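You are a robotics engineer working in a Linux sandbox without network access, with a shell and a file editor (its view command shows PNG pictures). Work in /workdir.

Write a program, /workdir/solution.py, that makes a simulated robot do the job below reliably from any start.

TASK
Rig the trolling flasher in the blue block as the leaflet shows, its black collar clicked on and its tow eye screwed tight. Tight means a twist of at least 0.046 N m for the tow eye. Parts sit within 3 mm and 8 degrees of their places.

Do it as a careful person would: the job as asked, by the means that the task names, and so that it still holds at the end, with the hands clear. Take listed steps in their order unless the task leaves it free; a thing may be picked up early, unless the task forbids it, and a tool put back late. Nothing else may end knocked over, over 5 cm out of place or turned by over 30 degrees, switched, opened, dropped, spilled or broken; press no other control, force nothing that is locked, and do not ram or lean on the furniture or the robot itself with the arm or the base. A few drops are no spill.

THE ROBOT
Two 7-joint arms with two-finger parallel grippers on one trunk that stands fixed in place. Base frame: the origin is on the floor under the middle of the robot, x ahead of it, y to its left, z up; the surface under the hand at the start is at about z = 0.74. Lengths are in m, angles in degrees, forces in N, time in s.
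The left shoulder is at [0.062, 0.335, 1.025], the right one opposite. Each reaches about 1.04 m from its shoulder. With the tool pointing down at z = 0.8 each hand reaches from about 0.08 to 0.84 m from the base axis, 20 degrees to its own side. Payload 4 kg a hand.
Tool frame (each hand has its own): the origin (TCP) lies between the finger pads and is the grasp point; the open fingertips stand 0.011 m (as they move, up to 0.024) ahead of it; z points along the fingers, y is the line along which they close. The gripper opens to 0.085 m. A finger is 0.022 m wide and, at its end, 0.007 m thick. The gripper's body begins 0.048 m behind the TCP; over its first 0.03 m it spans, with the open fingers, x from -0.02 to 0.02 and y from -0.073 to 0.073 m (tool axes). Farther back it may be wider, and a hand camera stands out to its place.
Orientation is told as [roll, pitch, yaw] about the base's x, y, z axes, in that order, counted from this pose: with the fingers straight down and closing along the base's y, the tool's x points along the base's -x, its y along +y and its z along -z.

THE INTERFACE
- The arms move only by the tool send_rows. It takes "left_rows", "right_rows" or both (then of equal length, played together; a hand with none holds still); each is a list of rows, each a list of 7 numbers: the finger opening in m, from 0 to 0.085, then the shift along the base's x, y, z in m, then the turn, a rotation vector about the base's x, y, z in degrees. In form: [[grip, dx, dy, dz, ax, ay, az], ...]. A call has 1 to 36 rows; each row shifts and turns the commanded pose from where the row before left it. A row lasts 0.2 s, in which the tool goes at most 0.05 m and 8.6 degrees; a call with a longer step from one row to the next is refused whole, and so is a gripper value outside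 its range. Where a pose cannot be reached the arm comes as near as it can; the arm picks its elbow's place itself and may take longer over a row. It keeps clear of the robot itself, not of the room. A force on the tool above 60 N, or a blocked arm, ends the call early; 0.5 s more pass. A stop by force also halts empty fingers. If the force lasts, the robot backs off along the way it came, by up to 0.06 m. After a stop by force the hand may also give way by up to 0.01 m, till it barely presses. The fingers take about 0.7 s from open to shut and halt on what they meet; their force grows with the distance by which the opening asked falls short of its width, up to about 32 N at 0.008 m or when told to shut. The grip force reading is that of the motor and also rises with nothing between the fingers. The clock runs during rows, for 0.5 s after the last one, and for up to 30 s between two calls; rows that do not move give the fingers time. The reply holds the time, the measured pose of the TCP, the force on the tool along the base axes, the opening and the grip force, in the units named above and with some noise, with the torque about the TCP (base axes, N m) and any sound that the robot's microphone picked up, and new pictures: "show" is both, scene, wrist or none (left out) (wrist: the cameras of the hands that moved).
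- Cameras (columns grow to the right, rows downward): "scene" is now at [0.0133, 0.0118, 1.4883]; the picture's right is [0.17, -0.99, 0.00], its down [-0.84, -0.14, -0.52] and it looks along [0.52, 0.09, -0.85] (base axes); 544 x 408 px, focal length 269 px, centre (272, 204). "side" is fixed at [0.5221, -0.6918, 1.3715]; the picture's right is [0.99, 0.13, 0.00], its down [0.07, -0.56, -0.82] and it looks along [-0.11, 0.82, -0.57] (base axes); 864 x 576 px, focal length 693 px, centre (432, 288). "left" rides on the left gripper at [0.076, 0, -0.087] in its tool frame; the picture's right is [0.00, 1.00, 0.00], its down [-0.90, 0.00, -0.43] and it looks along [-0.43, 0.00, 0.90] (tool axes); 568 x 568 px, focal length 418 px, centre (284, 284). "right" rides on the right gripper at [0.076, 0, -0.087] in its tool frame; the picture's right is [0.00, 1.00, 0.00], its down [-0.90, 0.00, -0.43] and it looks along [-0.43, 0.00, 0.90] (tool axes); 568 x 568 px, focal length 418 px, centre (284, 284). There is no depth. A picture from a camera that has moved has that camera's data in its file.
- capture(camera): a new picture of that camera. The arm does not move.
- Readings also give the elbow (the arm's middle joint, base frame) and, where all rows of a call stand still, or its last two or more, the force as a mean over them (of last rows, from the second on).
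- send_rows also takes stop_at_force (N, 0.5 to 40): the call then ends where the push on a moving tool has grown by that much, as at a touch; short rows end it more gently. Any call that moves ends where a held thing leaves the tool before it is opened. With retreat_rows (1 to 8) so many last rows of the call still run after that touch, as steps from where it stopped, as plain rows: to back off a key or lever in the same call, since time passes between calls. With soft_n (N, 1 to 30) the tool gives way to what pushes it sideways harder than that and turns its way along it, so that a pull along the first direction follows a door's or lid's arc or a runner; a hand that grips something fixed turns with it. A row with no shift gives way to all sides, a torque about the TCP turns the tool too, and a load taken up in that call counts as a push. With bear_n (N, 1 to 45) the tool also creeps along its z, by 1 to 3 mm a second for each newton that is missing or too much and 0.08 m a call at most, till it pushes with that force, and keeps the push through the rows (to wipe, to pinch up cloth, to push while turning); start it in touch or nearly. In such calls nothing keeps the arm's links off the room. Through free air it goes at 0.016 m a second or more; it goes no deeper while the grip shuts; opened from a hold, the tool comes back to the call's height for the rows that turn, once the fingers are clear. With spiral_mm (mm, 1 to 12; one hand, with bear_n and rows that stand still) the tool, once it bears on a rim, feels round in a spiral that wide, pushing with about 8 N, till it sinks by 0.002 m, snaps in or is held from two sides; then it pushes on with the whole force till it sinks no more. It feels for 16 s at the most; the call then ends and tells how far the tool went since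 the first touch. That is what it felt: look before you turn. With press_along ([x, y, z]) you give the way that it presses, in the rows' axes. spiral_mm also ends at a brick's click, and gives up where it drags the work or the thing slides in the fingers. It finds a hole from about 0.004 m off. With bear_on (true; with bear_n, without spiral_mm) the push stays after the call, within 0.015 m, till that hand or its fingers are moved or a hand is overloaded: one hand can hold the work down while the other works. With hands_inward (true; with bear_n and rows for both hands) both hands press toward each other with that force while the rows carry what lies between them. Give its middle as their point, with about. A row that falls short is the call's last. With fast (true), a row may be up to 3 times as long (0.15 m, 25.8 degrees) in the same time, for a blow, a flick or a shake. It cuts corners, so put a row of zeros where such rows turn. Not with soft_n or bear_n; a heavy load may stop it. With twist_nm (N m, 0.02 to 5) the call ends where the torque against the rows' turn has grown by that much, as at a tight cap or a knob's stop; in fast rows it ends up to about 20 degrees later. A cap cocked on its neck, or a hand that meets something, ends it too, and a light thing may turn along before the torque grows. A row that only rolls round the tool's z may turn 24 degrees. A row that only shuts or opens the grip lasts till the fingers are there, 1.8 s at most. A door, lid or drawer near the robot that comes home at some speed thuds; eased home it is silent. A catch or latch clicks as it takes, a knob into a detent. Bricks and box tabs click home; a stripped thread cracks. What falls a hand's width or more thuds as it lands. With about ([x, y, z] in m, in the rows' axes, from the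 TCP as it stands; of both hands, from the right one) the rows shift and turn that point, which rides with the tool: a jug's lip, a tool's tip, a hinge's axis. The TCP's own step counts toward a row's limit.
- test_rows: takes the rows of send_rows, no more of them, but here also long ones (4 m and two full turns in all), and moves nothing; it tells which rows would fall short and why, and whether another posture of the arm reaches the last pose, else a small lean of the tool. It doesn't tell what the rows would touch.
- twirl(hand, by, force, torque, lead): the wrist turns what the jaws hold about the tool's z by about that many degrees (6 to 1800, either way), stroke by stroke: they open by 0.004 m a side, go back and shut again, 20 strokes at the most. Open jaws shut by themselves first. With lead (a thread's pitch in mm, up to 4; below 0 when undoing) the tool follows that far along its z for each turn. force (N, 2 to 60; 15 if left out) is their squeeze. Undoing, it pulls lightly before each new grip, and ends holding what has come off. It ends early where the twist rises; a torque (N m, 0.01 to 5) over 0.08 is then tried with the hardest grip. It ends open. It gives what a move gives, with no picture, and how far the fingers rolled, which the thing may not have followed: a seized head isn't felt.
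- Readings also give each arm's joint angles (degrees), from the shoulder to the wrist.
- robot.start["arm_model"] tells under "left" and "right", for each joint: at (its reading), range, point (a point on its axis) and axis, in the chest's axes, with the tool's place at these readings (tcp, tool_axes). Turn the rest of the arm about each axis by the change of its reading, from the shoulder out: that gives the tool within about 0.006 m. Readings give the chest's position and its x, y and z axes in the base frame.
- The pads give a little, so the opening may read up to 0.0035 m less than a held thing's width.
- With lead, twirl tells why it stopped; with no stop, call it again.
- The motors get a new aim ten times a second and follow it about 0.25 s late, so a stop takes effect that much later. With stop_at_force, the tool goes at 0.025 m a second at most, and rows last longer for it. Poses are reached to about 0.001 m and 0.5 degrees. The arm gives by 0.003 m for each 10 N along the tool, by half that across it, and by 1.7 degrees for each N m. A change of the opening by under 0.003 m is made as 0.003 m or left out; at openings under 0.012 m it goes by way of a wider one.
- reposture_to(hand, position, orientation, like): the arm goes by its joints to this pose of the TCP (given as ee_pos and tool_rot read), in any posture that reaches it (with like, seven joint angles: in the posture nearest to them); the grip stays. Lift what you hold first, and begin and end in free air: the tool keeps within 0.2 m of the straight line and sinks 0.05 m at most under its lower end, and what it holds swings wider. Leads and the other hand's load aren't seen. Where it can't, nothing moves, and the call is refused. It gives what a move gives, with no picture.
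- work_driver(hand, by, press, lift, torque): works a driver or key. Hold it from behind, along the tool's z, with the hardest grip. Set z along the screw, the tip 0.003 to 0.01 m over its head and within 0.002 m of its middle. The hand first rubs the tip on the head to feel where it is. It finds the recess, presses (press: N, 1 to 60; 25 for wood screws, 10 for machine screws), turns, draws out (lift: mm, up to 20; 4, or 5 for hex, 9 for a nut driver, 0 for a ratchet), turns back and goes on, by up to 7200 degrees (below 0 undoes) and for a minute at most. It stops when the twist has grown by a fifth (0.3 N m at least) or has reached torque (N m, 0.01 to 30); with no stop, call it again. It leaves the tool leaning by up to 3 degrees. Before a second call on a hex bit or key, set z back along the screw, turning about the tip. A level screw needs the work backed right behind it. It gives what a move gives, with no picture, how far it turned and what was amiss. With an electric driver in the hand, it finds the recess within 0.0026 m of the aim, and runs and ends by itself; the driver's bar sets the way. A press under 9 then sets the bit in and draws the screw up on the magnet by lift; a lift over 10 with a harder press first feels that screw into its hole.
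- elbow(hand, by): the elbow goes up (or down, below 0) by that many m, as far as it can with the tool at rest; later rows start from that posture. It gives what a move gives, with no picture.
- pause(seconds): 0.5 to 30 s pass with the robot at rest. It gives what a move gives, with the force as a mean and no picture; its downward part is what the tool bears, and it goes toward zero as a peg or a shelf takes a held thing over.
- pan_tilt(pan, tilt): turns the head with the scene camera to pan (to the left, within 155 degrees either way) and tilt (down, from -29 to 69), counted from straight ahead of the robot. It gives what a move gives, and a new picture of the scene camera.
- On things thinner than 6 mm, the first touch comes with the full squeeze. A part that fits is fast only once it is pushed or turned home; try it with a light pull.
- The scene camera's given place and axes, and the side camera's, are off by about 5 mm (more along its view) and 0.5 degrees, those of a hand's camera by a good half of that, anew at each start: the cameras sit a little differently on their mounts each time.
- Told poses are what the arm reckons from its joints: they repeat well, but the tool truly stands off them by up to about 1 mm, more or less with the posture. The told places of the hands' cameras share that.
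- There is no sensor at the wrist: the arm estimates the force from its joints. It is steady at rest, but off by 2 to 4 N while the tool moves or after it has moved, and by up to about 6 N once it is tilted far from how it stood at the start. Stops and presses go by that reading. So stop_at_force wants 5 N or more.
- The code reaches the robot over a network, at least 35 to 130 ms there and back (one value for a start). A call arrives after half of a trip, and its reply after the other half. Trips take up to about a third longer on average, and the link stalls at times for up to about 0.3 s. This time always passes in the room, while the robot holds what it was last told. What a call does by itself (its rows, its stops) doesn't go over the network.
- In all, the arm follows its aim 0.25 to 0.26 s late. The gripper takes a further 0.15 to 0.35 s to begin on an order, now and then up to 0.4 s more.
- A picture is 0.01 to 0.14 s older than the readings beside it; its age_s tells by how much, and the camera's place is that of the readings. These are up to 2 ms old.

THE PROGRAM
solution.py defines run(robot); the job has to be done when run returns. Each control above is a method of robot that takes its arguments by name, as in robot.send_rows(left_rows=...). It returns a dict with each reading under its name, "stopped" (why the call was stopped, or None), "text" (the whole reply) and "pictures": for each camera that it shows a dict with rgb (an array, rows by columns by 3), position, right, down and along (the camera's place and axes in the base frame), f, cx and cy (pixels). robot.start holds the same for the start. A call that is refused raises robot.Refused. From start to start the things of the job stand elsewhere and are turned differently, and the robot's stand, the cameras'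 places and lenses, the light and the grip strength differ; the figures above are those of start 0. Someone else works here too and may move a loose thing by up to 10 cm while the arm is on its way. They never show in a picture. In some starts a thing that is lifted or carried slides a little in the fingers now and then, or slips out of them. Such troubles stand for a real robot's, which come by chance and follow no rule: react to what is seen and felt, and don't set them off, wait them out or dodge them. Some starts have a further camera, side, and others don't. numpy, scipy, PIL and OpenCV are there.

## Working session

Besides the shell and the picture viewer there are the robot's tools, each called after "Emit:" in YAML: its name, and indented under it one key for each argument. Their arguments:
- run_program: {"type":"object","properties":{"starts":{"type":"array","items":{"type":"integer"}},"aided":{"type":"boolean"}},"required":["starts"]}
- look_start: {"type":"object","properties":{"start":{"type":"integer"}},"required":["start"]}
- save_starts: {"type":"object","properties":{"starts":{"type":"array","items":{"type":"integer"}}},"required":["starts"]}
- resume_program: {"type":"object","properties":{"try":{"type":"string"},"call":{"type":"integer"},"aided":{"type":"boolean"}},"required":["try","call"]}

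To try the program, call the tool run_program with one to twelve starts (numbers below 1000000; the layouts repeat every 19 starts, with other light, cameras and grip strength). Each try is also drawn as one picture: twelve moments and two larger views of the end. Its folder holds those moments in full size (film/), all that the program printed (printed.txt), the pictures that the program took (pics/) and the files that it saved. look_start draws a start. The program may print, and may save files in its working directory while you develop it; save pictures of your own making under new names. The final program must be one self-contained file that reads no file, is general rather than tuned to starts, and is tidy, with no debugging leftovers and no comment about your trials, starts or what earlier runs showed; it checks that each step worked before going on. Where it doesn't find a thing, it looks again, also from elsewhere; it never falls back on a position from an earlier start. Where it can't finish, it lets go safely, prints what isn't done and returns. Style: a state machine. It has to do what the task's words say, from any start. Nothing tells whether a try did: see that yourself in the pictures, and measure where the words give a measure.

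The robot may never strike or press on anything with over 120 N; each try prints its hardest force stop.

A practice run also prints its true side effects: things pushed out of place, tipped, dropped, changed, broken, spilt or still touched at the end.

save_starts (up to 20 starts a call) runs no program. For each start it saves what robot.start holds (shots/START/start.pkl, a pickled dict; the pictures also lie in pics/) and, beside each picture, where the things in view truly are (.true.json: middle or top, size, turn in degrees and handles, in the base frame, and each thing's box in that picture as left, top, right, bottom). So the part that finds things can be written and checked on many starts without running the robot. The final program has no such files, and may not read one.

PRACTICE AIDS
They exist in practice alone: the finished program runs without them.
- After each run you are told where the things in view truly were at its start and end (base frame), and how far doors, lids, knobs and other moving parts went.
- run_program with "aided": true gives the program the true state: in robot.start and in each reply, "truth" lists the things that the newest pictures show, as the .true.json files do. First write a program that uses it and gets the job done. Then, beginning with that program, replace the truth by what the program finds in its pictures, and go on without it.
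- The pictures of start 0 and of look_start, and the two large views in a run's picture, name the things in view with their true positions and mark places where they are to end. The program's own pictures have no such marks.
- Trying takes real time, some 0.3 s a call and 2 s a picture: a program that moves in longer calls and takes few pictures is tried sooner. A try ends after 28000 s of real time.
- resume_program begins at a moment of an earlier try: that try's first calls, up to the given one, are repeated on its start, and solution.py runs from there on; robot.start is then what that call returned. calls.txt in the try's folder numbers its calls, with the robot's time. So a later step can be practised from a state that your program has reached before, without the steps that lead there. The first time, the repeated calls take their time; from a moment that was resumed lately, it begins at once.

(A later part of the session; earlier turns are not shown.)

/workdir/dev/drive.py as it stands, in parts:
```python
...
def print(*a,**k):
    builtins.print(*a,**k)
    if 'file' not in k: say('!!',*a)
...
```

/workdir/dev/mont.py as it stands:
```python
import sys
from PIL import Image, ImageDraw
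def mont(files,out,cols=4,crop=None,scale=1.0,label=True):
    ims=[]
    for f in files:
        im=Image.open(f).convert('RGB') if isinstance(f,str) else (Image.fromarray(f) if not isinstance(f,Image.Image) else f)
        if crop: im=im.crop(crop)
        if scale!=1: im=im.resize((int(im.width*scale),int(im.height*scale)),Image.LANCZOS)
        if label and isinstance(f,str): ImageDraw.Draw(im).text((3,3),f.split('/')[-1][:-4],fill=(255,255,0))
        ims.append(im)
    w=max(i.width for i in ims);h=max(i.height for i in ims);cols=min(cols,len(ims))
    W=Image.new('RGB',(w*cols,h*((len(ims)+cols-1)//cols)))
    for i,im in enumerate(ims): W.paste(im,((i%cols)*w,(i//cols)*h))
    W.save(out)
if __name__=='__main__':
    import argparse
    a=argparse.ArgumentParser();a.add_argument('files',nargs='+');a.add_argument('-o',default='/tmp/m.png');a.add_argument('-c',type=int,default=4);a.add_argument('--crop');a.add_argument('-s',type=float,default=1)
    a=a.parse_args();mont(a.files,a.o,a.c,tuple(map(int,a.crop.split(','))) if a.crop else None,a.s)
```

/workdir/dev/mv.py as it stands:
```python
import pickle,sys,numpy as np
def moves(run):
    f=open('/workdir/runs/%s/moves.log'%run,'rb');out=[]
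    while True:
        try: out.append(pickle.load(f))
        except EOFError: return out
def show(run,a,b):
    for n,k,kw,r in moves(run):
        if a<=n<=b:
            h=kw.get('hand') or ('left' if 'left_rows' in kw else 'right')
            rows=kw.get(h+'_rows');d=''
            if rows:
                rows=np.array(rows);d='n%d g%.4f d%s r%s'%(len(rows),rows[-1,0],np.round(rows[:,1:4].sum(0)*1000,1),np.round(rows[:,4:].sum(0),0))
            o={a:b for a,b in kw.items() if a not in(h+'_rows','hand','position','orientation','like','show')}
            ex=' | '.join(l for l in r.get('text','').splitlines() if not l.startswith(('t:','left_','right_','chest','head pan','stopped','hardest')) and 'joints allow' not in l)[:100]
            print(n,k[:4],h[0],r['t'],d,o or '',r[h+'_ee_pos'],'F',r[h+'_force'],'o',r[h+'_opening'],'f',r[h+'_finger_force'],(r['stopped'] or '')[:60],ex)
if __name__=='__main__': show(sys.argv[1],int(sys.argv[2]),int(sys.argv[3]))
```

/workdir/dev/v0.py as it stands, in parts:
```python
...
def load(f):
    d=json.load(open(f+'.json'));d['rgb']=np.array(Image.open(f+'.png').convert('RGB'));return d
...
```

```bash
cd /workdir; grep -n -A22 "ck .* approach 3 star bush" runs/019_start26/log.txt | head -50 | cut -c1-200; echo; grep -B14 -A3 "does not come to lie" runs/019_start29/log.txt | head -24 | cut -c1-200
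```

```text
99:== ck 163 approach 3 star bush t 392.2
100-#043 located star bush [0.2109 0.1912 0.753 ] lean 121.3 yaw 60.2 d [-1.5  1.4 -0.6] rot [ 1.9  1.9 11.1] share 0.750 TRUE err [-1.  -0.2  0.7] tilt 121 yaw 142.0
101:== ck 169 approach 3 star bush t 410.6
102-== ck 169 take 3 star bush t 410.6
103-    shut r t 418.0 [0.2004 0.1884 0.7644] [15  0] F [0.6, -1.3, 2.2] o 0.0251 [ 0.2  0.4 -0. ]  
104-#044 slid star bush [ 0.0113 -0.0003  0.0113] lean 60.0 yaw -47.4 d [ 0.5  0.  -0.1] rot [ 0.  -1.7  0. ] share 0.878 TRUE err [-0.5 -0.3  1.1] tilt 121 yaw 142.0
105-#045 held star bush [ 0.0113 -0.0003  0.0114] lean 59.7 yaw -46.7 d [ 0.4  0.  -0. ] rot [-0.1 -1.2  0.1] share 0.879 TRUE err [-0.6 -0.3  1. ] tilt 121 yaw 142.0
106-== ck 174 set_down 3 star bush t 419.8
107-    set down r t 431.5 [ 0.3422 -0.1065  0.7825] [-12   2] F [0.9, -2.3, -0.6] o 0.0251 [-0.1 -0.4  0.6] stopped in row 13 (right hand): the forc 
108:== ck 181 approach 3 star bush t 434.5
109-#046 located star bush [ 0.357  -0.1064  0.7628] lean 0.0 yaw -0.0 d [ 3.4  2.3 -7.8] rot [-138.2  -41.    76.5] share 0.466 TRUE err [ 6.   4.6 -0.7] tilt 121 yaw 115.0
110:== ck 188 approach 3 star bush t 452.5
111-#047 located star bush [ 0.3538 -0.1095  0.7701] lean 120.9 yaw 35.9 d [-3.2 -3.1  7.3] rot [138.5  42.5 -79.3] share 0.826 TRUE err [-0.5 -0.5 -0.2] tilt 121 yaw 115.0
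112:== ck 193 approach 3 star bush t 466.6
113-#048 located star bush [ 0.3509 -0.1108  0.7623] lean 0.2 yaw -0.0 d [-2.9 -1.3 -7.8] rot [-138.3  -42.5   79.4] share 0.448 TRUE err [-0.1  0.2 -1.2] tilt 121 yaw 115.0
114:== ck 198 approach 3 star bush t 481.1
115-#049 located star bush [ 0.3539 -0.1093  0.77  ] lean 120.5 yaw 35.7 d [3.  1.5 7.7] rot [137.9  42.4 -79.6] share 0.834 TRUE err [-0.3 -0.4 -0.2] tilt 121 yaw 115.0
116:== ck 203 approach 3 star bush t 494.9
117-#050 located star bush [ 0.3575 -0.1073  0.7628] lean 0.0 yaw 0.2 d [ 3.5  2.  -7.3] rot [-138.   -42.7   79.6] share 0.491 TRUE err [ 6.5  3.7 -0.7] tilt 121 yaw 115.0
118:== ck 208 approach 3 star bush t 509.6
119-#051 located star bush [ 0.3539 -0.1096  0.7702] lean 120.6 yaw 36.5 d [-3.6 -2.2  7.4] rot [138.2  43.2 -79.7] share 0.826 TRUE err [-0.4 -0.6 -0.1] tilt 121 yaw 115.0
120:== ck 213 approach 3 star bush t 523.5
121-#052 located star bush [ 0.3574 -0.1075  0.7631] lean 0.0 yaw 0.0 d [ 3.5  2.1 -7.1] rot [-138.1  -42.9   79.6] share 0.464 TRUE err [ 6.4  3.5 -0.4] tilt 121 yaw 115.0
122:== ck 218 approach 3 star bush t 537.9
123-#053 located star bush [ 0.3539 -0.1095  0.7701] lean 120.7 yaw 36.5 d [-3.5 -2.   7. ] rot [138.3  42.9 -79.6] share 0.830 TRUE err [-0.3 -0.6 -0.2] tilt 121 yaw 115.0
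124:== ck 223 approach 3 star bush t 552.0
125-#054 located star bush [ 0.3535 -0.1096  0.77  ] lean 118.7 yaw 164.8 d [-0.5 -0.1 -0. ] rot [ -0.7  -8.1 138.6] share 0.451 TRUE err [ 6.4  1.1 -0.1] tilt 121 yaw 115.0
126:== ck 228 approach 3 star bush t 566.4
127-!! Step 4: the star bush does not come to lie as it should.
128-== ck 228 recover 3 star bush t 566.4
129-== ck 229 survey 3 star bush t 568.0
130-#055 survey leaf hood [ 0.2745 -0.2698  0.773 ] lean 0.2 yaw -4.8  share 0.828 
131-#056 survey leaf carrier [0.4932 0.1621 0.7866] lean 0.6 yaw 34.1  share 0.697 
132-#057 survey red bead [ 0.4886 -0.0474  0.7655] lean 0.0 yaw -0.0  share 0.701 
133-#058 survey red bead [0.3426 0.349  0.7625] lean 0.0 yaw -0.0  share 0.655 
134-#059 survey green bead [ 0.2374 -0.0878  0.7646] lean 0.0 yaw -0.0  share 0.765 
135-#060 survey disc star [0.4402 0.2992 0.7772] lean 0.3 yaw -0.0  share 0.806 
136-#061 survey star bush [ 0.3541 -0.1086  0.7728] lean 120.4 yaw 20.7  share 0.731 
137-#062 survey collar [0.3721 0.2889 0.762 ] lean 0.1 yaw 0.0  share 0.666 
138-#063 survey core tube [ 0.4744 -0.1144  0.7722] lean 0.1 yaw -0.0  share 0.667 
139-#064 survey leaf [ 0.4616 -0.1704  0.8332] lean 0.1 yaw 0.5  share 0.345 
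140-#065 survey leaf [ 0.4581 -0.219   0.8333] lean 0.1 yaw -3.2  share 0.384 
141-#066 survey leaf [ 0.4605 -0.31    0.8348] lean 0.1 yaw 4.6  share 0.442 
142-#067 survey leaf [ 0.471  -0.2768  0.8341] lean 0.1 yaw 91.0  share 0.319 
143-#068 survey tow eye [ 0.2643 -0.1371  0.7649] lean 84.6 yaw 160.9  share 0.786 
144-#069 survey nose cone [ 0.2897 -0.2084  0.7622] lean 0.0 yaw -0.0  share 0.723 
145-#070 survey leaf hood [ 0.2747 -0.2698  0.7732] lean 0.4 yaw 5.8  share 0.845 
146-#071 survey leaf carrier [0.4932 0.162  0.7865] lean 0.6 yaw 34.2  share 0.701 
147-#072 survey red bead [ 0.4885 -0.0475  0.7659] lean 0.1 yaw -2.4  share 0.722 
148-#073 survey red bead [0.3428 0.3491 0.7623] lean 0.0 yaw -0.5  share 0.702 

#058 located tow eye [0.6005 0.0307 0.7639] lean 87.4 yaw -36.9 d [-0.7 -3.   0.8] rot [-116.1   43.9  123.5] share 0.699 
== ck 212 approach 4 tow eye t 512.2
#059 located tow eye [0.6032 0.0356 0.7644] lean 0.1 yaw 131.1 d [2.6 4.9 0.5] rot [-80.9 -86.6 123.4] share 0.587 
== ck 218 approach 4 tow eye t 524.9
== ck 218 take 4 tow eye t 524.9
    shut l t 535.3 [0.6031 0.0355 0.7848] [41  0] F [0.8, -0.8, -0.7] o 0.0128 [-0.1 -0.1  0.2]  
#060 slid tow eye [-0.0022  0.0001  0.0182] lean 172.4 yaw -89.8 d [-2.3  0.1 -2.2] rot [0.2 7.6 0. ] share 0.653 
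#061 held tow eye [-0.0022  0.0001  0.0182] lean 172.4 yaw -89.8 d [-2.3  0.1 -2.2] rot [0.2 7.6 0. ] share 0.653 
== ck 223 set_down 4 tow eye t 537.0
    set down l t 546.9 [0.499  0.2359 0.7845] [37 -6] F [1.3, -2.4, 0.2] o 0.0128 [-0.2  0.1  1.1] stopped in row 13 (left hand): the force 
== ck 229 next_part 4 tow eye t 550.0
== ck 229 approach 4 disc star t 550.0
#062 located disc star [0.5412 0.3516 0.7759] lean 1.2 yaw 0.1 d [ 0.9  1.3 -1. ] rot [ 1.  -0.   0.1] share 0.667 TRUE err [ 1.2  1.6 -3.3] tilt 0 yaw -90.0
== ck 234 approach 4 disc star t 565.6
!! Step 5: the disc star does not come to lie as it should.
== ck 234 recover 4 disc star t 565.6
== ck 236 survey 4 disc star t 567.7
#063 survey leaf hood [ 0.4796 -0.2615  0.7726] lean 0.2 yaw -4.8  share 0.775 
```

```bash
cd /workdir; grep -B26 -A3 "does not go into its slot" runs/019_start29/log.txt | head -40 | cut -c1-200; echo; grep -B18 -A3 "finds no way" runs/019_start30/log.txt | head -26 | cut -c1-200
```

```text
    turned 3 r t 1285.0 [0.5275 0.0408 0.932 ] [-90  -5] F [-1.5, -0.3, 5.4] o 0.0012   
#173 rigged leaf [0.5278 0.0416 0.915 ] lean 3.7 yaw -92.4 d [ 0.9  0.  -0.2] rot [-0.5  0.3 -2.6] share 0.824 TRUE err [-1.4  0.7  1. ] tilt 1 yaw -90.0
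== ck 532 next_part 10 leaf t 1290.0
== ck 532 approach 10 leaf t 1290.0
#174 located leaf [ 0.5596 -0.2154  0.8352] lean 0.1 yaw 0.5 d [ 0.7 -0.8  0.7] rot [-0.2 -0.2  1.7] share 0.762 TRUE err [-1.5 -0.4  1.2] tilt 1 yaw 0.0
== ck 536 approach 10 leaf t 1300.7
== ck 536 take 10 leaf t 1300.7
    shut r t 1307.8 [ 0.5608 -0.2155  0.8527] [ 1 -8] F [1.0, -1.2, 1.8] o 0.0012 [ 0.  -0.1  0.1]  
#175 held leaf [0.0012 0.     0.0175] lean 172.0 yaw 0.1 d [0. 0. 0.] rot [0. 0. 0.] share 0.000 TRUE err [-1.4 -0.2  1.7] tilt 1 yaw 1.0
== ck 541 slot_leaf 10 leaf t 1309.5
#176 rotor leaf carrier [0.5272 0.0606 0.868 ] lean 3.4 yaw 90.2 d [ 0.4 -0.5 -1.1] rot [ 0.1  1.4 -0.1] share 0.530 TRUE err [-1.1 -0.   0. ] tilt 1 yaw -89.0
#177 over leaf [0.5068 0.064  0.9353] lean 3.3 yaw -179.8  share 0.000 TRUE err [-0.   0.4  1.3] tilt 3 yaw -180.0
    in r t 1331.7 [0.5055 0.0634 0.9325] [-180   -7] F [-0.2, -0.2, 2.2] o 0.0012 [-0.2 -0.5  1.5] stopped in row 22 (right hand): the forc 
    turned -90 r t 1337.3 [0.5285 0.0878 0.932 ] [ 90 -11] F [-1.6, -1.5, 1.3] o 0.0012   
#178 rigged leaf [0.5271 0.0844 0.912 ] lean 3.2 yaw 87.8 d [-1.2 -0.5  0.3] rot [-0.1 -0.8 -2.3] share 0.717 TRUE err [-1.3  1.8 -1.9] tilt 2 yaw 91.0
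== ck 553 next_part 11 leaf t 1341.8
== ck 553 approach 11 leaf t 1341.8
#179 located leaf [ 0.5592 -0.2604  0.8344] lean 0.3 yaw 0.0 d [ 1.1 -0.6 -0.9] rot [ 0.  -0.3  0.3] share 0.715 TRUE err [-1.7 -0.3  0.4] tilt 1 yaw 0.0
== ck 558 approach 11 leaf t 1350.8
== ck 558 take 11 leaf t 1350.8
    shut r t 1362.7 [ 0.5604 -0.2605  0.8521] [ 0 -8] F [0.2, -1.1, 1.2] o 0.0012 [ 0.1 -0.1  0.3]  
#180 held leaf [0.0012 0.     0.0177] lean 172.1 yaw -0.1 d [0. 0. 0.] rot [0. 0. 0.] share 0.000 TRUE err [-1.2  0.6  0. ] tilt 1 yaw 0.0
== ck 566 slot_leaf 11 leaf t 1364.5
#181 rotor leaf carrier [0.5264 0.0611 0.8681] lean 4.4 yaw 1.0 d [-0.8  0.5  0.1] rot [-1.3 -1.2  0.9] share 0.601 TRUE err [-0.7  0.2  0.1] tilt 1 yaw -178.0
#182 over leaf [0.5272 0.0446 0.9362] lean 4.5 yaw -89.1  share 0.000 TRUE err [-0.9  0.2  0.3] tilt 3 yaw -89.0
    in r t 1381.9 [0.5282 0.0439 0.9483] [-89  -3] F [-0.4, -1.1, 0.7] o 0.0012 [ 1.1  1.2 16. ] stopped in row 10 (right hand): the forc 
!! Step 12: the leaf does not go into its slot.
== ck 574 recover 11 leaf t 1381.9
== ck 575 slot_leaf 11 leaf t 1384.4
#183 rotor leaf carrier [0.5252 0.062  0.8678] lean 5.1 yaw 2.2 d [-1.2  1.  -0.2] rot [-0.5  1.4  1.2] share 0.573 TRUE err [-0.1  1.1 -0.1] tilt 0 yaw -178.0
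#184 over leaf [0.528  0.0459 0.9365] lean 5.0 yaw -87.6  share 0.000 TRUE err [-0.8  0.4 -0.4] tilt 4 yaw -88.0
    in r t 1395.0 [0.5291 0.0449 0.9482] [-88  -3] F [-0.3, 0.0, 1.2] o 0.0012 [ 1.3  0.7 16. ] stopped in row 10 (right hand): the forc 
!! Step 12: the leaf does not go into its slot.
== ck 582 recover 11 leaf t 1395.0
== ck 583 slot_leaf 11 leaf t 1397.4
#185 rotor leaf carrier [0.5235 0.0625 0.8676] lean 5.4 yaw 2.9 d [-1.7  0.4 -0.2] rot [-0.4 -0.4  0.7] share 0.586 TRUE err [ 0.3  0.5 -0.3] tilt 1 yaw -178.0
#186 over leaf [0.5255 0.0467 0.9358] lean 5.4 yaw -87.2  share 0.000 TRUE err [-1.   1.  -0.1] tilt 4 yaw -87.0
    in r t 1413.5 [0.5263 0.046  0.9483] [-87  -3] F [-0.3, -0.7, 1.9] o 0.0012 [ 0.4  0.9 16.1] stopped in row 9 (right hand): the force 
!! Step 12: the leaf does not go into its slot.
== ck 593 recover 11 leaf t 1413.5

== ck 343 approach 9 leaf t 822.7
== ck 343 take 9 leaf t 822.7
    shut r t 829.2 [ 0.5604 -0.2755  0.8514] [ 1 -8] F [-1.1, -1.2, 0.1] o 0.0012 [-0.1  0.5  0. ]  
#122 held leaf [0.0014 0.     0.0173] lean 171.9 yaw 0.0 d [0. 0. 0.] rot [0. 0. 0.] share 0.000 TRUE err [-0.8  0.2 -0.3] tilt 1 yaw 1.0
== ck 348 slot_leaf 9 leaf t 830.9
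#123 rotor leaf carrier [ 0.5275 -0.0895  0.8683] lean 1.1 yaw -177.1 d [ 0.5  1.1 -1.2] rot [-0.4 -0.3  2.8] share 0.615 TRUE err [-0.7  0.3  0.3] tilt 1 yaw 92.0
#124 over leaf [ 0.5272 -0.0666  0.9352] lean 1.0 yaw 92.7  share 0.000 TRUE err [-0.  -1.1  0.3] tilt 3 yaw 93.0
    in r t 849.5 [ 0.5277 -0.0646  0.9304] [93 -9] F [-1.6, -0.6, 1.1] o 0.0012 [0.7 1.  0.1] stopped in row 22 (right hand): the forc 
    turned -3 r t 850.7 [ 0.5291 -0.0653  0.9313] [90 -9] F [-0.7, 0.4, 0.2] o 0.0012   
#125 rigged leaf [ 0.5289 -0.0682  0.9141] lean 1.4 yaw 88.9 d [ 1.  -1.3  1.2] rot [-0.1  0.4 -1.2] share 0.853 TRUE err [-0.6 -0.7  0.1] tilt 2 yaw 89.0
== ck 360 next_part 10 leaf t 855.2
== ck 360 approach 10 leaf t 855.2
#126 located leaf [ 0.5595 -0.3205  0.8333] lean 0.7 yaw 3.1 d [ 0.6 -0.4  1. ] rot [ 0.7 -0.1  5.1] share 0.667 TRUE err [-1.4 -0.1 -0.7] tilt 1 yaw 0.0
== ck 364 approach 10 leaf t 862.6
== ck 364 take 10 leaf t 862.6
    shut r t 869.4 [ 0.561  -0.321   0.8504] [ 3 -8] F [-0.5, 1.2, -1.3] o 0.0016 [ 0.4 -0.4 -0.2]  
#127 held leaf [0.0009 0.     0.0172] lean 171.8 yaw -0.5 d [0. 0. 0.] rot [0. 0. 0.] share 0.000 TRUE err [-0.8 -0.  -0.3] tilt 1 yaw 3.0
== ck 369 slot_leaf 10 leaf t 871.2
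!! Step 11: the right arm finds no way.
== ck 370 recover 10 leaf t 872.0
== ck 370 slot_leaf 10 leaf t 872.0
!! Step 11: the right arm finds no way.
== ck 370 recover 10 leaf t 872.0
== ck 370 slot_leaf 10 leaf t 872.0
!! Step 11: the right arm finds no way.
== ck 370 recover 10 leaf t 872.0
```

```bash
cd /workdir; for s in 21 25 28; do grep -B3 -A3 twirl runs/019_start$s/calls.txt | cut -c1-160; grep -B14 -A3 "REFUSED twirl" runs/019_start$s/log.txt | cut -c1-210; echo; done
```

```text
== ck 522 approach 17 tow eye t 1151.0
#151 located tow eye [0.4926 0.1001 0.7656] lean 0.1 yaw -0.5 d [-3.   0.5  0.6] rot [  0.1   0.1 -86.2] share 0.580 
== ck 529 approach 17 tow eye t 1166.5
== ck 529 take 17 tow eye t 1166.5
    shut r t 1176.4 [0.4927 0.1001 0.7866] [0 0] F [0.3, 1.8, -0.9] o 0.0127 [0.1 0.1 0.8]  
#152 slid tow eye [ 0.0005 -0.0001  0.0209] lean 174.3 yaw 0.2 d [ 0.5 -0.1 -0.2] rot [-0.4 -5.9  0.1] share 0.525 
#153 held tow eye [-0.0001 -0.0002  0.0209] lean 177.8 yaw -0.1 d [-0.1 -0.2 -0.1] rot [-0.3  2.  -0.1] share 0.478 
== ck 534 start_eye 17 tow eye t 1178.2
#154 shaft rod [ 0.5299 -0.0389  0.9861] lean 1.6 yaw 90.2 d [ 5.6 -2.2 -0.1] rot [ 0.6  1.5 -0. ] share 0.649 TRUE err [-1.1  0.9  1.6] tilt 1 yaw 90.0
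#155 slid tow eye [ 0.0014 -0.0001  0.0203] lean 167.7 yaw 0.6 d [ 1.5  0.1 -0.6] rot [ -0.1 -14.4   0.6] share 0.639 
#156 held tow eye [ 0.0014 -0.0001  0.0203] lean 167.7 yaw 0.6 d [ 1.5  0.1 -0.6] rot [ -0.1 -14.4   0.6] share 0.639 
    lowered to 215.0: 4.1 short r t 1191.8 [ 0.5314 -0.0384  1.0093] [32 -1] F [0.0, 1.0, 4.9] o 0.0127   
#157 ontip tow eye [ 0.532  -0.0376  0.989 ] lean 13.6 yaw 31.8  share 0.000 
== ck 543 tighten 17 tow eye t 1192.7
    [REFUSED twirl] the controller broke the call off; the robot may have moved {'hand': 'right', 'by': 900, 'force': 25, 'torque': 0.07, 'lead': 0.7}
!! Step 18: the controller broke the call off; the robot may have moved.
== ck 543 recover 17 tow eye t 1192.7
== ck 545 survey 17 tow eye t 1253.7

== ck 765 approach 17 tow eye t 1956.8
#248 located tow eye [0.4881 0.0979 0.7648] lean 0.2 yaw 0.1 d [-2.5 -0.  -0.2] rot [ -0.2   0.  -84.9] share 0.604 
== ck 772 approach 17 tow eye t 1973.4
== ck 772 take 17 tow eye t 1973.4
    shut r t 1983.4 [0.4886 0.0982 0.7855] [0 0] F [-2.2, -0.7, 0.8] o 0.0129 [0.5 0.2 0.4]  
#249 slid tow eye [-0.0007 -0.0001  0.0203] lean 176.0 yaw 0.3 d [-0.1 -0.1 -0.4] rot [-0.1 -3.9  0.2] share 0.487 
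#250 held tow eye [-0.0009 -0.0001  0.0207] lean 177.4 yaw 0.2 d [-0.4 -0.1  0. ] rot [-0.  -2.5  0.1] share 0.485 
== ck 777 start_eye 17 tow eye t 1985.2
#251 shaft rod [ 0.4693 -0.0402  0.9858] lean 1.5 yaw 90.2 d [-7.1  3.3 -0.1] rot [-0.9 -1.9  0. ] share 0.822 TRUE err [-0.8 -0.9  1.3] tilt 1 yaw 90.0
#252 slid tow eye [-0.0006 -0.0001  0.0197] lean 178.7 yaw 0.4 d [ 0.3  0.1 -1. ] rot [0.5 1.4 0.2] share 0.560 
#253 held tow eye [-0.0011 -0.0001  0.0206] lean 179.1 yaw 0.4 d [-0.2  0.1 -0.1] rot [0.5 1.7 0.2] share 0.572 
    lowered to 215.0: 2.8 short r t 2000.7 [ 0.4694 -0.0388  1.0082] [35  1] F [-2.4, 1.2, 6.6] o 0.0129   
#254 ontip tow eye [ 0.469  -0.0394  0.9876] lean 0.8 yaw 34.4  share 0.000 
== ck 787 tighten 17 tow eye t 2001.7
    [REFUSED twirl] the controller broke the call off; the robot may have moved {'hand': 'right', 'by': 900, 'force': 25, 'torque': 0.07, 'lead': 0.7}
!! Step 18: the controller broke the call off; the robot may have moved.
== ck 787 recover 17 tow eye t 2001.7
== ck 789 survey 17 tow eye t 2054.9

== ck 591 approach 17 tow eye t 1402.6
#184 located tow eye [0.4531 0.077  0.7647] lean 0.2 yaw 3.5 d [-0.5  0.  -1.1] rot [ 0.2 -0.1 -2.2] share 0.706 
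== ck 594 approach 17 tow eye t 1412.6
== ck 594 take 17 tow eye t 1412.6
    shut r t 1424.5 [0.4527 0.0769 0.7841] [4 0] F [-0.9, -1.5, 0.8] o 0.0125 [-0.3 -0.  -0.9]  
#185 slid tow eye [ 0.0005 -0.0001  0.0188] lean 174.9 yaw 0.1 d [ 0.2 -0.1 -0.5] rot [ 0.   5.1 -0. ] share 0.802 
#186 held tow eye [ 0.0004 -0.0001  0.0191] lean 177.1 yaw 0.2 d [ 0.1 -0.1 -0.2] rot [-0.2  3.   0.2] share 0.788 
== ck 600 start_eye 17 tow eye t 1426.3
#187 shaft rod [ 0.5801 -0.0392  0.9856] lean 1.5 yaw 90.0 d [ 5.5 -0.2 -0.1] rot [ 0.1  1.5 -0. ] share 0.814 TRUE err [-0.6 -0.   1.1] tilt 1 yaw 90.0
#188 slid tow eye [ 0.0012 -0.0001  0.0176] lean 175.4 yaw -0.2 d [ 0.8 -0.1 -1.5] rot [ 0.2  1.6 -0.4] share 0.775 
#189 held tow eye [ 0.0005 -0.0001  0.0189] lean 176.1 yaw 0.0 d [ 0.1 -0.1 -0.3] rot [-0.2  1.  -0.2] share 0.820 
    lowered to 215.0: 3.7 short r t 1440.3 [ 0.5807 -0.0393  1.0071] [29 -1] F [0.7, -1.1, 4.8] o 0.0125   
#190 ontip tow eye [ 0.5807 -0.039   0.9882] lean 2.7 yaw 29.4  share 0.000 
== ck 609 tighten 17 tow eye t 1441.3
    [REFUSED twirl] the controller broke the call off; the robot may have moved {'hand': 'right', 'by': 900, 'force': 25, 'torque': 0.07, 'lead': 0.7}
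!! Step 18: the controller broke the call off; the robot may have moved.
== ck 609 recover 17 tow eye t 1441.3
== ck 611 survey 17 tow eye t 1504.9
```

```bash
cd /workdir; cat > dev/tr.py <<'E'
import pickle,sys
def truths(run):
    f=open('/workdir/runs/%s/truth.log'%run,'rb');out=[]
    while True:
        try: out.append(pickle.load(f))
        except EOFError: return out
if __name__=='__main__':
    last={}
    for n,t,tr in truths(sys.argv[1]):
        if len(sys.argv)>3 and not int(sys.argv[3])<=n<=int(sys.argv[4]): continue
        for x in tr:
            if sys.argv[2] in x['name']:
                s=str({k:v for k,v in x.items() if k in('name','centre','top','tilt','yaw')})
                if s not in last: print(n,t,s)
                last[s]=1
E
for s in 21 25 28; do python3 dev/tr.py 019_start$s eye | tail -4; done; python3 - <<'E'
import sys;sys.path.insert(0,'/workdir/dev')
from tr import truths
T=truths('019_start21')
seen={}
for n,t,tr in T:
    for x in tr: seen.setdefault(x['name'],x)
for k,v in seen.items(): print({a:b for a,b in v.items() if a!='box'})
E
```

```text
{'name': 'keel weight', 'centre': [0.449, 0.114, 0.766], 'size': [0.018, 0.017, 0.016], 'yaw': 41.0, 'tilt': 0, 'foot_top_z': [0.758, 0.774]}
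{'name': 'green rig bead', 'centre': [0.531, 0.05, 0.763], 'size': [0.013, 0.013, 0.01], 'yaw': -44.0, 'tilt': 0, 'foot_top_z': [0.758, 0.768]}
{'name': 'star bush', 'centre': [0.337, -0.052, 0.767], 'size': [0.026, 0.026, 0.018], 'yaw': -133.0, 'tilt': 0, 'foot_top_z': [0.758, 0.776]}
{'name': 'disc star', 'centre': [0.54, 0.25, 0.779], 'size': [0.089, 0.089, 0.001], 'yaw': -90.0, 'tilt': 0, 'foot_top_z': [0.778, 0.779]}
{'name': 'red rig bead', 'centre': [0.322, 0.111, 0.745], 'size': [0.013, 0.013, 0.01], 'yaw': -58.0, 'tilt': 0, 'foot_top_z': [0.74, 0.75]}
{'name': 'leaf carrier', 'centre': [0.395, 0.32, 0.775], 'size': [0.071, 0.071, 0.034], 'yaw': -103.0, 'tilt': 0, 'foot_top_z': [0.758, 0.792]}
{'name': 'core tube', 'centre': [0.575, -0.165, 0.783], 'size': [0.011, 0.011, 0.051], 'yaw': -90.0, 'tilt': 0, 'foot_top_z': [0.758, 0.809]}
{'name': 'rotor leaf', 'centre': [0.561, -0.225, 0.804], 'size': [0.031, 0.001, 0.08], 'yaw': 0.0, 'tilt': 1, 'foot_top_z': [0.764, 0.844]}
{'name': 'leaf hood', 'centre': [0.376, -0.328, 0.767], 'size': [0.062, 0.062, 0.019], 'yaw': 177.0, 'tilt': 0, 'foot_top_z': [0.758, 0.777]}
{'name': 'nose cone', 'centre': [0.39, -0.26, 0.766], 'size': [0.02, 0.019, 0.015], 'yaw': -90.0, 'tilt': 0, 'foot_top_z': [0.758, 0.773]}
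{'name': 'flasher shaft', 'centre': [0.45, -0.026, 0.772], 'size': [0.012, 0.01, 0.223], 'yaw': 0.0, 'tilt': 90, 'foot_top_z': [0.765, 0.779]}
```

```bash
cd /workdir; cat dev/show.py dev/env.py; grep -E "tow eye|twirl|ontip|lowered to 215" runs/019_start23/log.txt | grep -v "^==" | cut -c1-170 | head -40
```

```text
"""show.py RUN glob... : overlays of noted fits"""
exec(open('/workdir/dev/env.py').read())
import argparse
a=argparse.ArgumentParser();a.add_argument('run');a.add_argument('pats',nargs='+');a.add_argument('-c',type=int,default=6);a.add_argument('-s',type=int,default=300);a.add_argument('-f',action='store_true');a.add_argument('-z',type=float,default=1)
a.add_argument('-n',type=int,default=99);a=a.parse_args();r,_,st=a.run.partition(':');ds=[d for x in (st.split(',') if st else ['*']) for d in sorted(glob.glob('/workdir/runs/%s_start%s'%(r.zfill(3),x)))]
fs=[f for d in ds for f in sorted({f for p in a.pats for f in glob.glob(d+'/v*%s*.fit'%p)})[:a.n]];ims=[]
for f in fs:
    n,p,R,_=pickle.load(open(f,'rb'));v=loadv(f[:-4]);P=Pose(p,R)
    if '_held_' in f: v=v.in_hand()
    sh=Shape(Rod(150,222.5)) if n=='rod' else KINDS[n].shape
    if a.f:
        im=v.rgb.copy()
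        for u in seen_edges(sh,P,v)[1]: cv2.circle(im,tuple(np.round(u*16).astype(int)),10,(0,255,255),-1,cv2.LINE_AA,4)
        im=cv2.resize(im,(a.s,a.s),interpolation=cv2.INTER_AREA)
    else:
        if n=='rod': sh.middle=UP*.21;sh.radius=.02
        im=overlay(v,sh,P,s=a.s,half=int(a.z*(min(260,sh.radius*v.f/v.camera.local(P(sh.middle))[2]*1.25)+8)))
    cv2.putText(im,f.split('_start')[1].split('/')[0]+' '+os.path.basename(f)[1:-4],(2,12),0,.42,(255,255,0),1,cv2.LINE_AA);ims.append(im)
mont(ims,'/tmp/m.png',a.c)
import sys,glob
sys.path.insert(0,'/workdir/dev')
for _f in sorted(glob.glob('/workdir/src/*.py')): exec(compile(open(_f).read(),_f,'exec'))
exec(open('/workdir/dev/dbg.py').read())
from mont import mont
def section(v,c,half=22,z0=-3,z1=25,s=14,normal=None):
    """picture on the upright plane through c that faces the camera; c=(x,y,zbase)"""
    c=np.array(c,float);d=unit((c-v.camera.p)*[1,1,0]) if normal is None else normal;e=np.cross(d,UP)
    X,Z=np.meshgrid(np.arange(-half*s,half*s+1)/s,np.arange(z1*s,z0*s-1,-1)/s)
    im=cv2.remap(v.rgb,*v.project(c+X[...,None]*MM*e+Z[...,None]*MM*UP).astype(np.float32).transpose(2,0,1),cv2.INTER_CUBIC)
    im=(255*(im/255.)**0.75).astype(np.uint8).copy()
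    for x in range(-half//5*5+5,half+1,5):
        for z in range(0,z1+1,5): cv2.circle(im,(int((x+half)*s),int((z1-z)*s)),1,(0,255,255) if x and z else (255,0,255),-1)
    return im
def plan_view(v,c,half=22,s=10):
    c=np.array(c,float);X,Y=np.meshgrid(np.arange(-half*s,half*s+1)/s,np.arange(half*s,-half*s-1,-1)/s)
    im=cv2.remap(v.rgb,*v.project(c+np.dstack([X,Y,0*X])*MM).astype(np.float32).transpose(2,0,1),cv2.INTER_CUBIC)
    im=(255*(im/255.)**0.75).astype(np.uint8).copy()
    for x in range(-half//5*5+5,half+1,5):
        for z in range(-half//5*5+5,half+1,5): cv2.circle(im,(int((x+half)*s),int((half-z)*s)),1,(0,255,255) if x and z else (255,0,255),-1)
    return im
def overlay(v,shape,pose,half=None,s=3,more=()):
    c=v.project(pose(shape.middle));half=half or int(shape.radius*v.f/v.camera.local(pose(shape.middle))[2]*1.25)+6
    s=s if s>20 else s*2*half;k=s/(2*half)
    M=np.array([[k,0,(half-c[0])*k],[0,k,(half-c[1])*k]]);im=cv2.warpAffine(v.rgb,M,(int(s),int(s)),flags=cv2.INTER_CUBIC)
    for sh,po in ((shape,pose),*more):
        for u in seen_edges(sh,po,v)[1]: cv2.circle(im,tuple(np.round((M@np.r_[u,1])*16).astype(int)),20,(0,255,255),-1,cv2.LINE_AA,4)
    return im
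def survey_data(N):
    d=glob.glob('/workdir/runs/01[78]_start%d'%N)[0];p,R,T,names=pickle.load(open(d+'/survey.pkl','rb'))
    return Pose(p,R),[loadv(d+'/s%d'%i) for i in range(len(names))],names,T,loadv(d+'/scene')
NAMES={'green rig bead':'green bead','red rig bead':'red bead','rotor leaf':'leaf','flasher shaft':'shaft','star collar':'collar'}
def true_things(T):
    out=[];seen=[]
    for t in T:
        k=KINDS[NAMES.get(t['name'],t['name'])];R=spin(t['yaw'])
        if any(n==k.name and norm(np.array(c)-t['centre'])<.005 for n,c in seen): continue
        seen.append((k.name,t['centre']))
        if k.name=='shaft': R=np.array([[0,0,1],[-1,0,0],[0,-1,0.]]).T
        th=Thing(k,Pose(np.array(t['centre'])-R@k.shape.middle,R));th.tilt=t['tilt'];out.append(th)
    S=[t for t in out if t.kind.name=='shaft'][0].middle.copy();S[2]=BOARD_Z
    th=Thing(KINDS['block'],Pose(S+[0.076,-0.014,0],spin(90)));th.tilt=0
    return out+[th],S
#019 survey tow eye [ 0.5143 -0.2358  0.764 ] lean 0.1 yaw 42.3  share 0.665 
#042 survey tow eye [ 0.5143 -0.2355  0.7639] lean 0.1 yaw 141.5  share 0.643 
#060 survey tow eye [ 0.5152 -0.2358  0.7643] lean 83.5 yaw -3.4  share 0.646 
#153 survey tow eye [ 0.5145 -0.2351  0.7657] lean 85.5 yaw 27.5  share 0.670 
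#195 located tow eye [ 0.5145 -0.2342  0.7639] lean 86.6 yaw 94.6 d [-0.   0.9 -1.8] rot [91.5 -5.4 19. ] share 0.726 
#196 slid tow eye [-0.003   0.      0.0209] lean 93.2 yaw -90.3 d [ 0.   0.  -0.3] rot [-0.1 -8.2  0.1] share 0.750 
#197 held tow eye [-0.003   0.      0.0209] lean 93.2 yaw -90.3 d [ 0.   0.  -0.3] rot [-0.1 -8.2  0.1] share 0.750 
#198 located tow eye [0.3012 0.0133 0.7654] lean 90.5 yaw 91.5 d [1.9 0.5 0.9] rot [-4.6  1.3 -3.1] share 0.796 
#199 slid tow eye [-0.0033 -0.0001  0.0204] lean 103.3 yaw -90.3 d [ 0.5 -0.1 -0.3] rot [-0.  -2.1 -0.2] share 0.724 
#200 held tow eye [-0.0036 -0.0001  0.0206] lean 103.2 yaw -90.4 d [ 0.3 -0.1 -0.1] rot [-0.  -2.2 -0.3] share 0.677 
#201 located tow eye [0.4744 0.0474 0.764 ] lean 0.1 yaw -0.6 d [-2.1 -0.4 -1. ] rot [ -0.2   0.  -83.6] share 0.574 
#202 slid tow eye [-0.0002 -0.0001  0.0211] lean 169.2 yaw -0.3 d [-0.6 -0.1  0.1] rot [ -0.2 -10.9  -0.1] share 0.615 
#203 held tow eye [-0.0002 -0.0001  0.0211] lean 169.2 yaw -0.3 d [-0.6 -0.1  0.1] rot [ -0.2 -10.9  -0.1] share 0.615 
#205 slid tow eye [ 0.0003 -0.0002  0.0223] lean 156.5 yaw -0.7 d [ 0.5 -0.1  1.2] rot [ -0.3 -12.7  -0.4] share 0.565 
#206 held tow eye [-0.0001 -0.0002  0.021 ] lean 168.2 yaw -0.2 d [ 0.1 -0.1 -0.2] rot [-0.6 -0.9 -0. ] share 0.608 
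    lowered to 215.0: 6.9 short r t 1742.8 [ 0.4331 -0.0886  1.0117] [33 -1] F [0.2, 1.9, 0.2] o 0.0128  stopped in row 11 (right hand): the forc 
#207 ontip tow eye [ 0.4324 -0.0887  0.9907] lean 13.1 yaw 33.6  share 0.000 
    twirl r t 1767.7 [ 0.4323 -0.0883  1.0093] [ 3 -2] F [0.3, 2.4, -0.2] o 0.0  the grip shut on nothing heard: thud | fingers rolled: 210.0 | strokes: 2
    twirl r t 1769.8 [ 0.4323 -0.0883  1.0093] [ 3 -2] F [0.2, 2.4, -0.2] o 0.0  the jaws are shut, and hold nothing fingers rolled: 0.0 | strokes: 0
    twirl r t 1771.9 [ 0.4323 -0.0883  1.0093] [ 3 -2] F [0.2, 2.4, -0.2] o 0.0  the jaws are shut, and hold nothing fingers rolled: 0.0 | strokes: 0
    twirl r t 1774.0 [ 0.4323 -0.0883  1.0093] [ 3 -2] F [0.3, 2.4, -0.2] o 0.0  the jaws are shut, and hold nothing fingers rolled: 0.0 | strokes: 0
    twirl r t 1776.1 [ 0.4323 -0.0883  1.0093] [ 3 -2] F [0.3, 2.3, -0.3] o 0.0  the jaws are shut, and hold nothing fingers rolled: 0.0 | strokes: 0
    twirl r t 1778.2 [ 0.4323 -0.0883  1.0093] [ 3 -2] F [0.3, 2.4, -0.3] o 0.0  the jaws are shut, and hold nothing fingers rolled: 0.0 | strokes: 0
#208 tight tow eye [ 0.4301 -0.0903  0.9812] lean 1.3 yaw 90.0  share 0.002 
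!! Step 18: the tow eye does not come tight.
#209 survey tow eye [ 0.5706 -0.0729  0.7467] lean 0.3 yaw 143.0  share 0.607 
#210 located tow eye [ 0.5709 -0.0717  0.7457] lean 94.3 yaw 148.2 d [ 0.2  1.2 -1. ] rot [-108.2   32.   -95.5] share 0.618 
#211 located tow eye [ 0.5713 -0.0728  0.7474] lean 89.0 yaw 86.0 d [ 0.4 -1.   1.7] rot [ 79.3  -1.8 -12.1] share 0.704 
#212 slid tow eye [-0.0036 -0.0002  0.02  ] lean 70.9 yaw -92.9 d [ 0.3 -0.2  0.1] rot [ 0.1 -4.  -0.4] share 0.631 
#213 held tow eye [-0.0036 -0.0004  0.02  ] lean 73.4 yaw -92.8 d [ 0.3 -0.4  0.1] rot [ 0.2 -1.5 -0.7] share 0.637 
#214 located tow eye [0.2997 0.0132 0.7651] lean 87.2 yaw 97.2 d [0.4 0.3 0.6] rot [ 2.7 -1.   2.5] share 0.685 
#215 slid tow eye [-0.0044  0.0001  0.0194] lean 102.6 yaw -88.5 d [-0.3  0.1 -0.9] rot [0.1 1.5 0.2] share 0.679 
#216 held tow eye [-0.0044  0.0001  0.0194] lean 102.6 yaw -88.5 d [-0.3  0.1 -0.9] rot [0.1 1.5 0.2] share 0.679 
!! Step 18: the tow eye does not come to lie as it should.
#217 survey tow eye [0.4736 0.0491 0.765 ] lean 0.5 yaw 48.3  share 0.751 
#218 located tow eye [0.4737 0.048  0.766 ] lean 0.0 yaw 41.6 d [ 0.1 -1.1  1. ] rot [ 0.4  0.3 -6.7] share 0.689 
#219 slid tow eye [0.0003 0.     0.0196] lean 177.9 yaw -45.6 d [ 0.7  0.  -1. ] rot [ 0.1  2.3 -0.5] share 0.647 
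#220 held tow eye [-0.0001  0.      0.0202] lean 177.5 yaw -45.6 d [ 0.2  0.  -0.4] rot [ 0.2  2.6 -0.5] share 0.646 
#222 slid tow eye [0.0003 0.     0.0198] lean 177.6 yaw -46.3 d [ 0.4  0.  -0.4] rot [-0.2 -0.1 -0.8] share 0.734 
#223 held tow eye [0.     0.0001 0.0202] lean 177.2 yaw -46.4 d [ 0.1  0.  -0. ] rot [-0.2  0.3 -0.8] share 0.737 
```

```bash
cd /workdir; python3 dev/show.py 19:21,23 'located_toweye' 'held_toweye' 'ontip' -c 8 -s 200 -z 1.3 -n 32; python3 -c "
from PIL import Image;print(Image.open('/tmp/m.png').size)"
```

```text
(1600, 1000)
```

View /tmp/m.png

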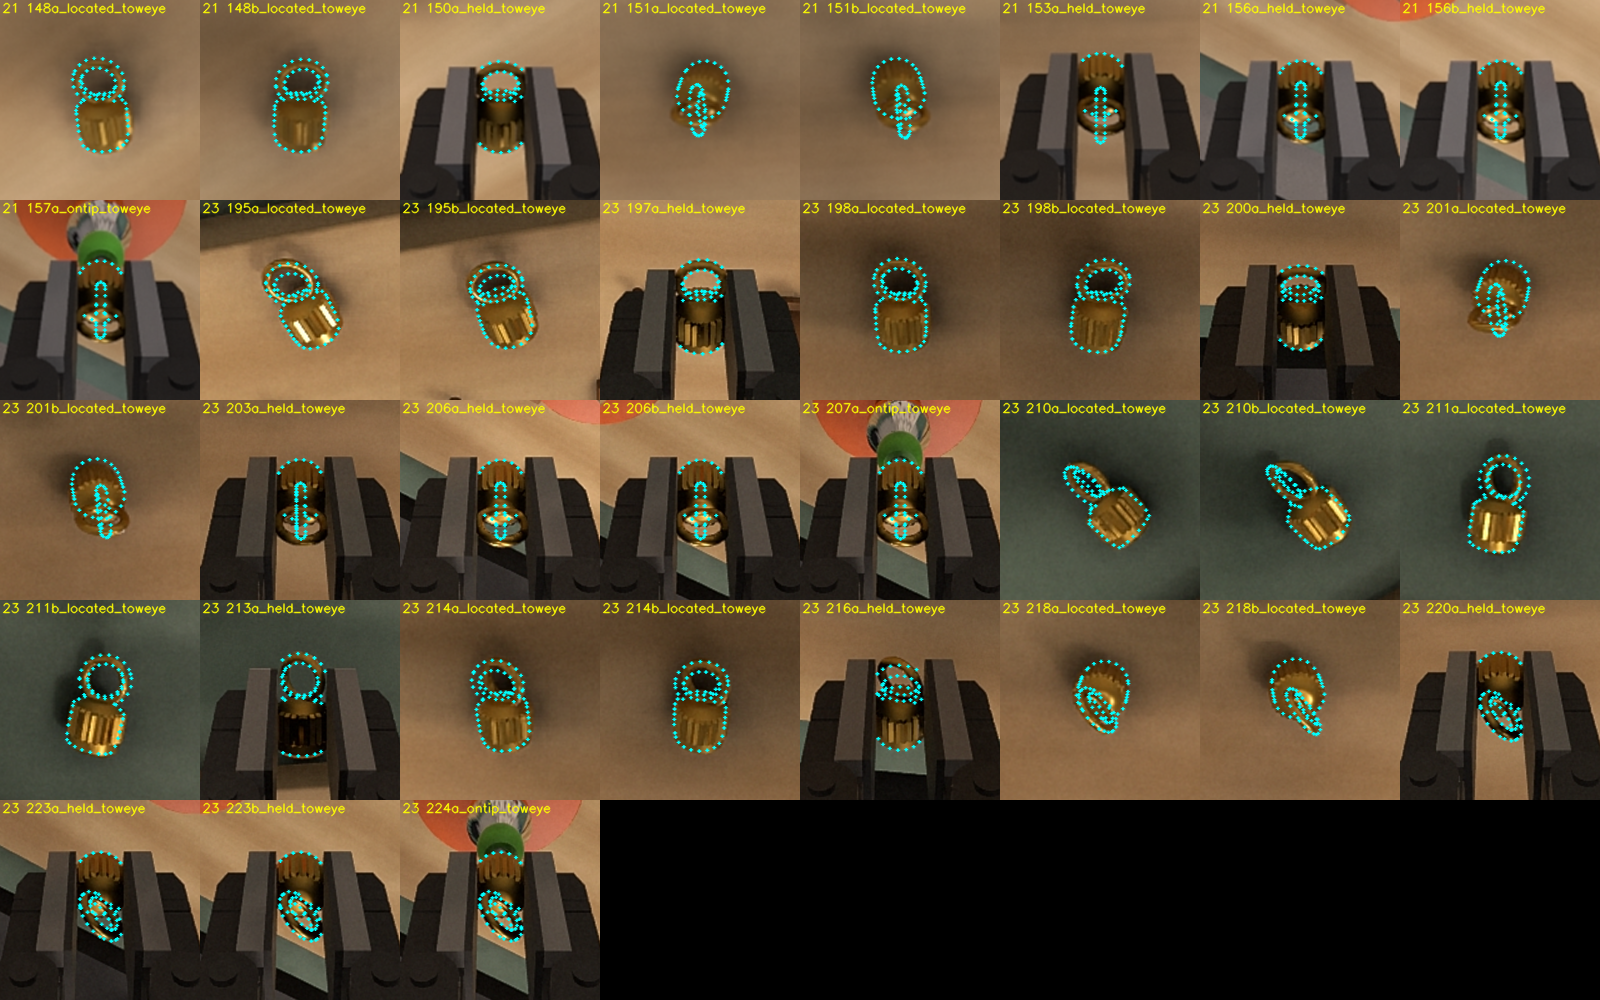

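```bash
cd /workdir; grep -A12 "press_collar" runs/019_start21/log.txt | cut -c1-150 | head -14; n=$(grep "press_collar" runs/019_start21/log.txt | awk '{print $3}'); python3 dev/mv.py 019_start21 $((n-3)) $((n+12)) | cut -c1-170; grep -l snap runs/*/log.txt runs/*/printed.txt; grep -h -B7 -A2 snap runs/00*/log.txt | cut -c1-170 | head -30
```

```text
== ck 197 press_collar 5 collar t 450.7
    touch l t 459.9 [ 0.5232 -0.0261  0.8547] [-80  52] F [-3.0, -1.3, 8.5] o 0.0163 [1.  0.  0.1]  
#065 touch collar [ 0.5245 -0.0392  0.8278] lean 0.4 yaw 25.0  share 0.000 
    press l t 462.0 [ 0.5229 -0.0271  0.8545] [-80  53] F [-3.2, -0.6, 10.3] o 0.0163 [ 0.7 -1.  -0.1]  
    touch l t 470.3 [ 0.5227 -0.0263  0.8548] [-80  52] F [-2.7, 0.3, 6.7] o 0.0163 [ 0.5 -0.2  0.2]  
#066 touch collar [ 0.5245 -0.0392  0.8278] lean 0.4 yaw 25.0  share 0.000 
    press l t 472.5 [ 0.523  -0.0277  0.8546] [-80  52] F [-3.1, 1.0, 9.4] o 0.0163 [ 0.8 -1.6 -0. ]  
    touch l t 481.0 [ 0.5226 -0.0266  0.8545] [-80  52] F [-1.8, 0.8, 8.8] o 0.0163 [ 0.4 -0.5 -0.1]  
#067 touch collar [ 0.5245 -0.0392  0.8278] lean 0.4 yaw 25.0  share 0.000 
    press l t 483.2 [ 0.5231 -0.027   0.8544] [-80  52] F [-2.3, 1.1, 9.9] o 0.0163 [ 0.9 -0.9 -0.2]  
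!! The collar was pressed home, but no click was heard.
== ck 220 draw_back 5 collar t 485.7
#068 rigged collar [ 0.5249 -0.0392  0.8284] lean 0.2 yaw 25.0 d [ 0.5 -0.   0.6] rot [ 0.2 -0.2 -0. ] share 0.600 
194 send l 443.6 n6 g0.0000 d[-0.2 -0.1 -4.9] r[0. 0. 0.]  [0.5236, -0.0278, 0.8614] F [-1.5, -0.1, 2.0] o 0.0257 f 40.4  
195 send l 445.3 n6 g0.0000 d[-0.7 -0.3 -0.7] r[0. 0. 0.]  [0.523, -0.0281, 0.8605] F [-0.2, 0.0, 1.0] o 0.0257 f 39.7  
196 send l 449.1 n15 g0.0000 d[ -0.1  -0.  -17.9] r[0. 0. 0.] {'stop_at_force': 6} [0.5235, -0.0284, 0.8481] F [-1.1, -0.7, 1.6] o 0.0257 f 40.1 stopped in row 15 (left h
197 send l 450.7 n3 g0.0377 d[0. 0. 0.] r[0. 0. 0.]  [0.5235, -0.0283, 0.8481] F [-1.1, -0.9, 0.5] o 0.0377 f 0.1  
198 send l 451.9 n3 g0.0377 d[ 0.  0. 18.] r[0. 0. 0.]  [0.523, -0.028, 0.8657] F [-2.2, 0.3, 0.0] o 0.0377 f 0.1  
199 send l 453.1 n1 g0.0170 d[-1.3  2.3  8.5] r[ 0. -0.  0.]  [0.522, -0.0259, 0.8744] F [-1.7, -0.8, 0.6] o 0.0163 f 0.1  
200 send l 454.9 n6 g0.0170 d[ 0.  0. -8.] r[-0. -0.  0.]  [0.5213, -0.0258, 0.8662] F [-2.4, -0.1, 1.2] o 0.0163 f 0.0  
201 send l 456.7 n6 g0.0170 d[ 0.8 -0.2  0.3] r[-0. -0.  0.]  [0.5225, -0.0258, 0.8672] F [-2.6, -0.1, 1.2] o 0.0163 f 0.1  
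202 send l 459.9 n13 g0.0170 d[  0.   0. -15.] r[0. 0. 0.] {'stop_at_force': 8} [0.5232, -0.0261, 0.8547] F [-3.0, -1.3, 8.5] o 0.0163 f 0.1  
203 send l 460.8 n2 g0.0170 d[0. 0. 0.] r[0. 0. 0.]  [0.5232, -0.0261, 0.8547] F [-2.9, -1.1, 8.7] o 0.0163 f 0.0  
204 send l 462.0 n3 g0.0170 d[ 0.1 -0.6 -1.9] r[0. 0. 0.]  [0.5229, -0.0271, 0.8545] F [-3.2, -0.6, 10.3] o 0.0163 f 0.1  
205 send l 463.2 n3 g0.0170 d[ 0.1 -0.6 -1.9] r[0. 0. 0.]  [0.5233, -0.0276, 0.8544] F [-3.6, -0.2, 13.3] o 0.0163 f 0.5  
206 send l 464.4 n3 g0.0170 d[-1.1  1.5 12.2] r[1. 0. 0.]  [0.5214, -0.0258, 0.8595] F [-2.5, -0.6, 0.1] o 0.0163 f 0.0  
207 send l 465.4 n2 g0.0170 d[ 0.8 -0.3 15.1] r[-1.  0. -0.]  [0.5218, -0.0261, 0.875] F [-2.6, 0.5, 0.9] o 0.0163 f 0.0  
208 send l 467.2 n6 g0.0170 d[ 0.  0. -8.] r[-0.  0. -0.]  [0.5219, -0.0262, 0.867] F [-1.2, -1.3, 2.9] o 0.0163 f 0.0  
209 send l 470.3 n13 g0.0170 d[  0.   0. -15.] r[0. 0. 0.] {'stop_at_force': 8} [0.5227, -0.0263, 0.8548] F [-2.7, 0.3, 6.7] o 0.0163 f 0.0  
runs/010_start0/printed.txtgrep: runs/00*/log.txt: No such file or directory
```

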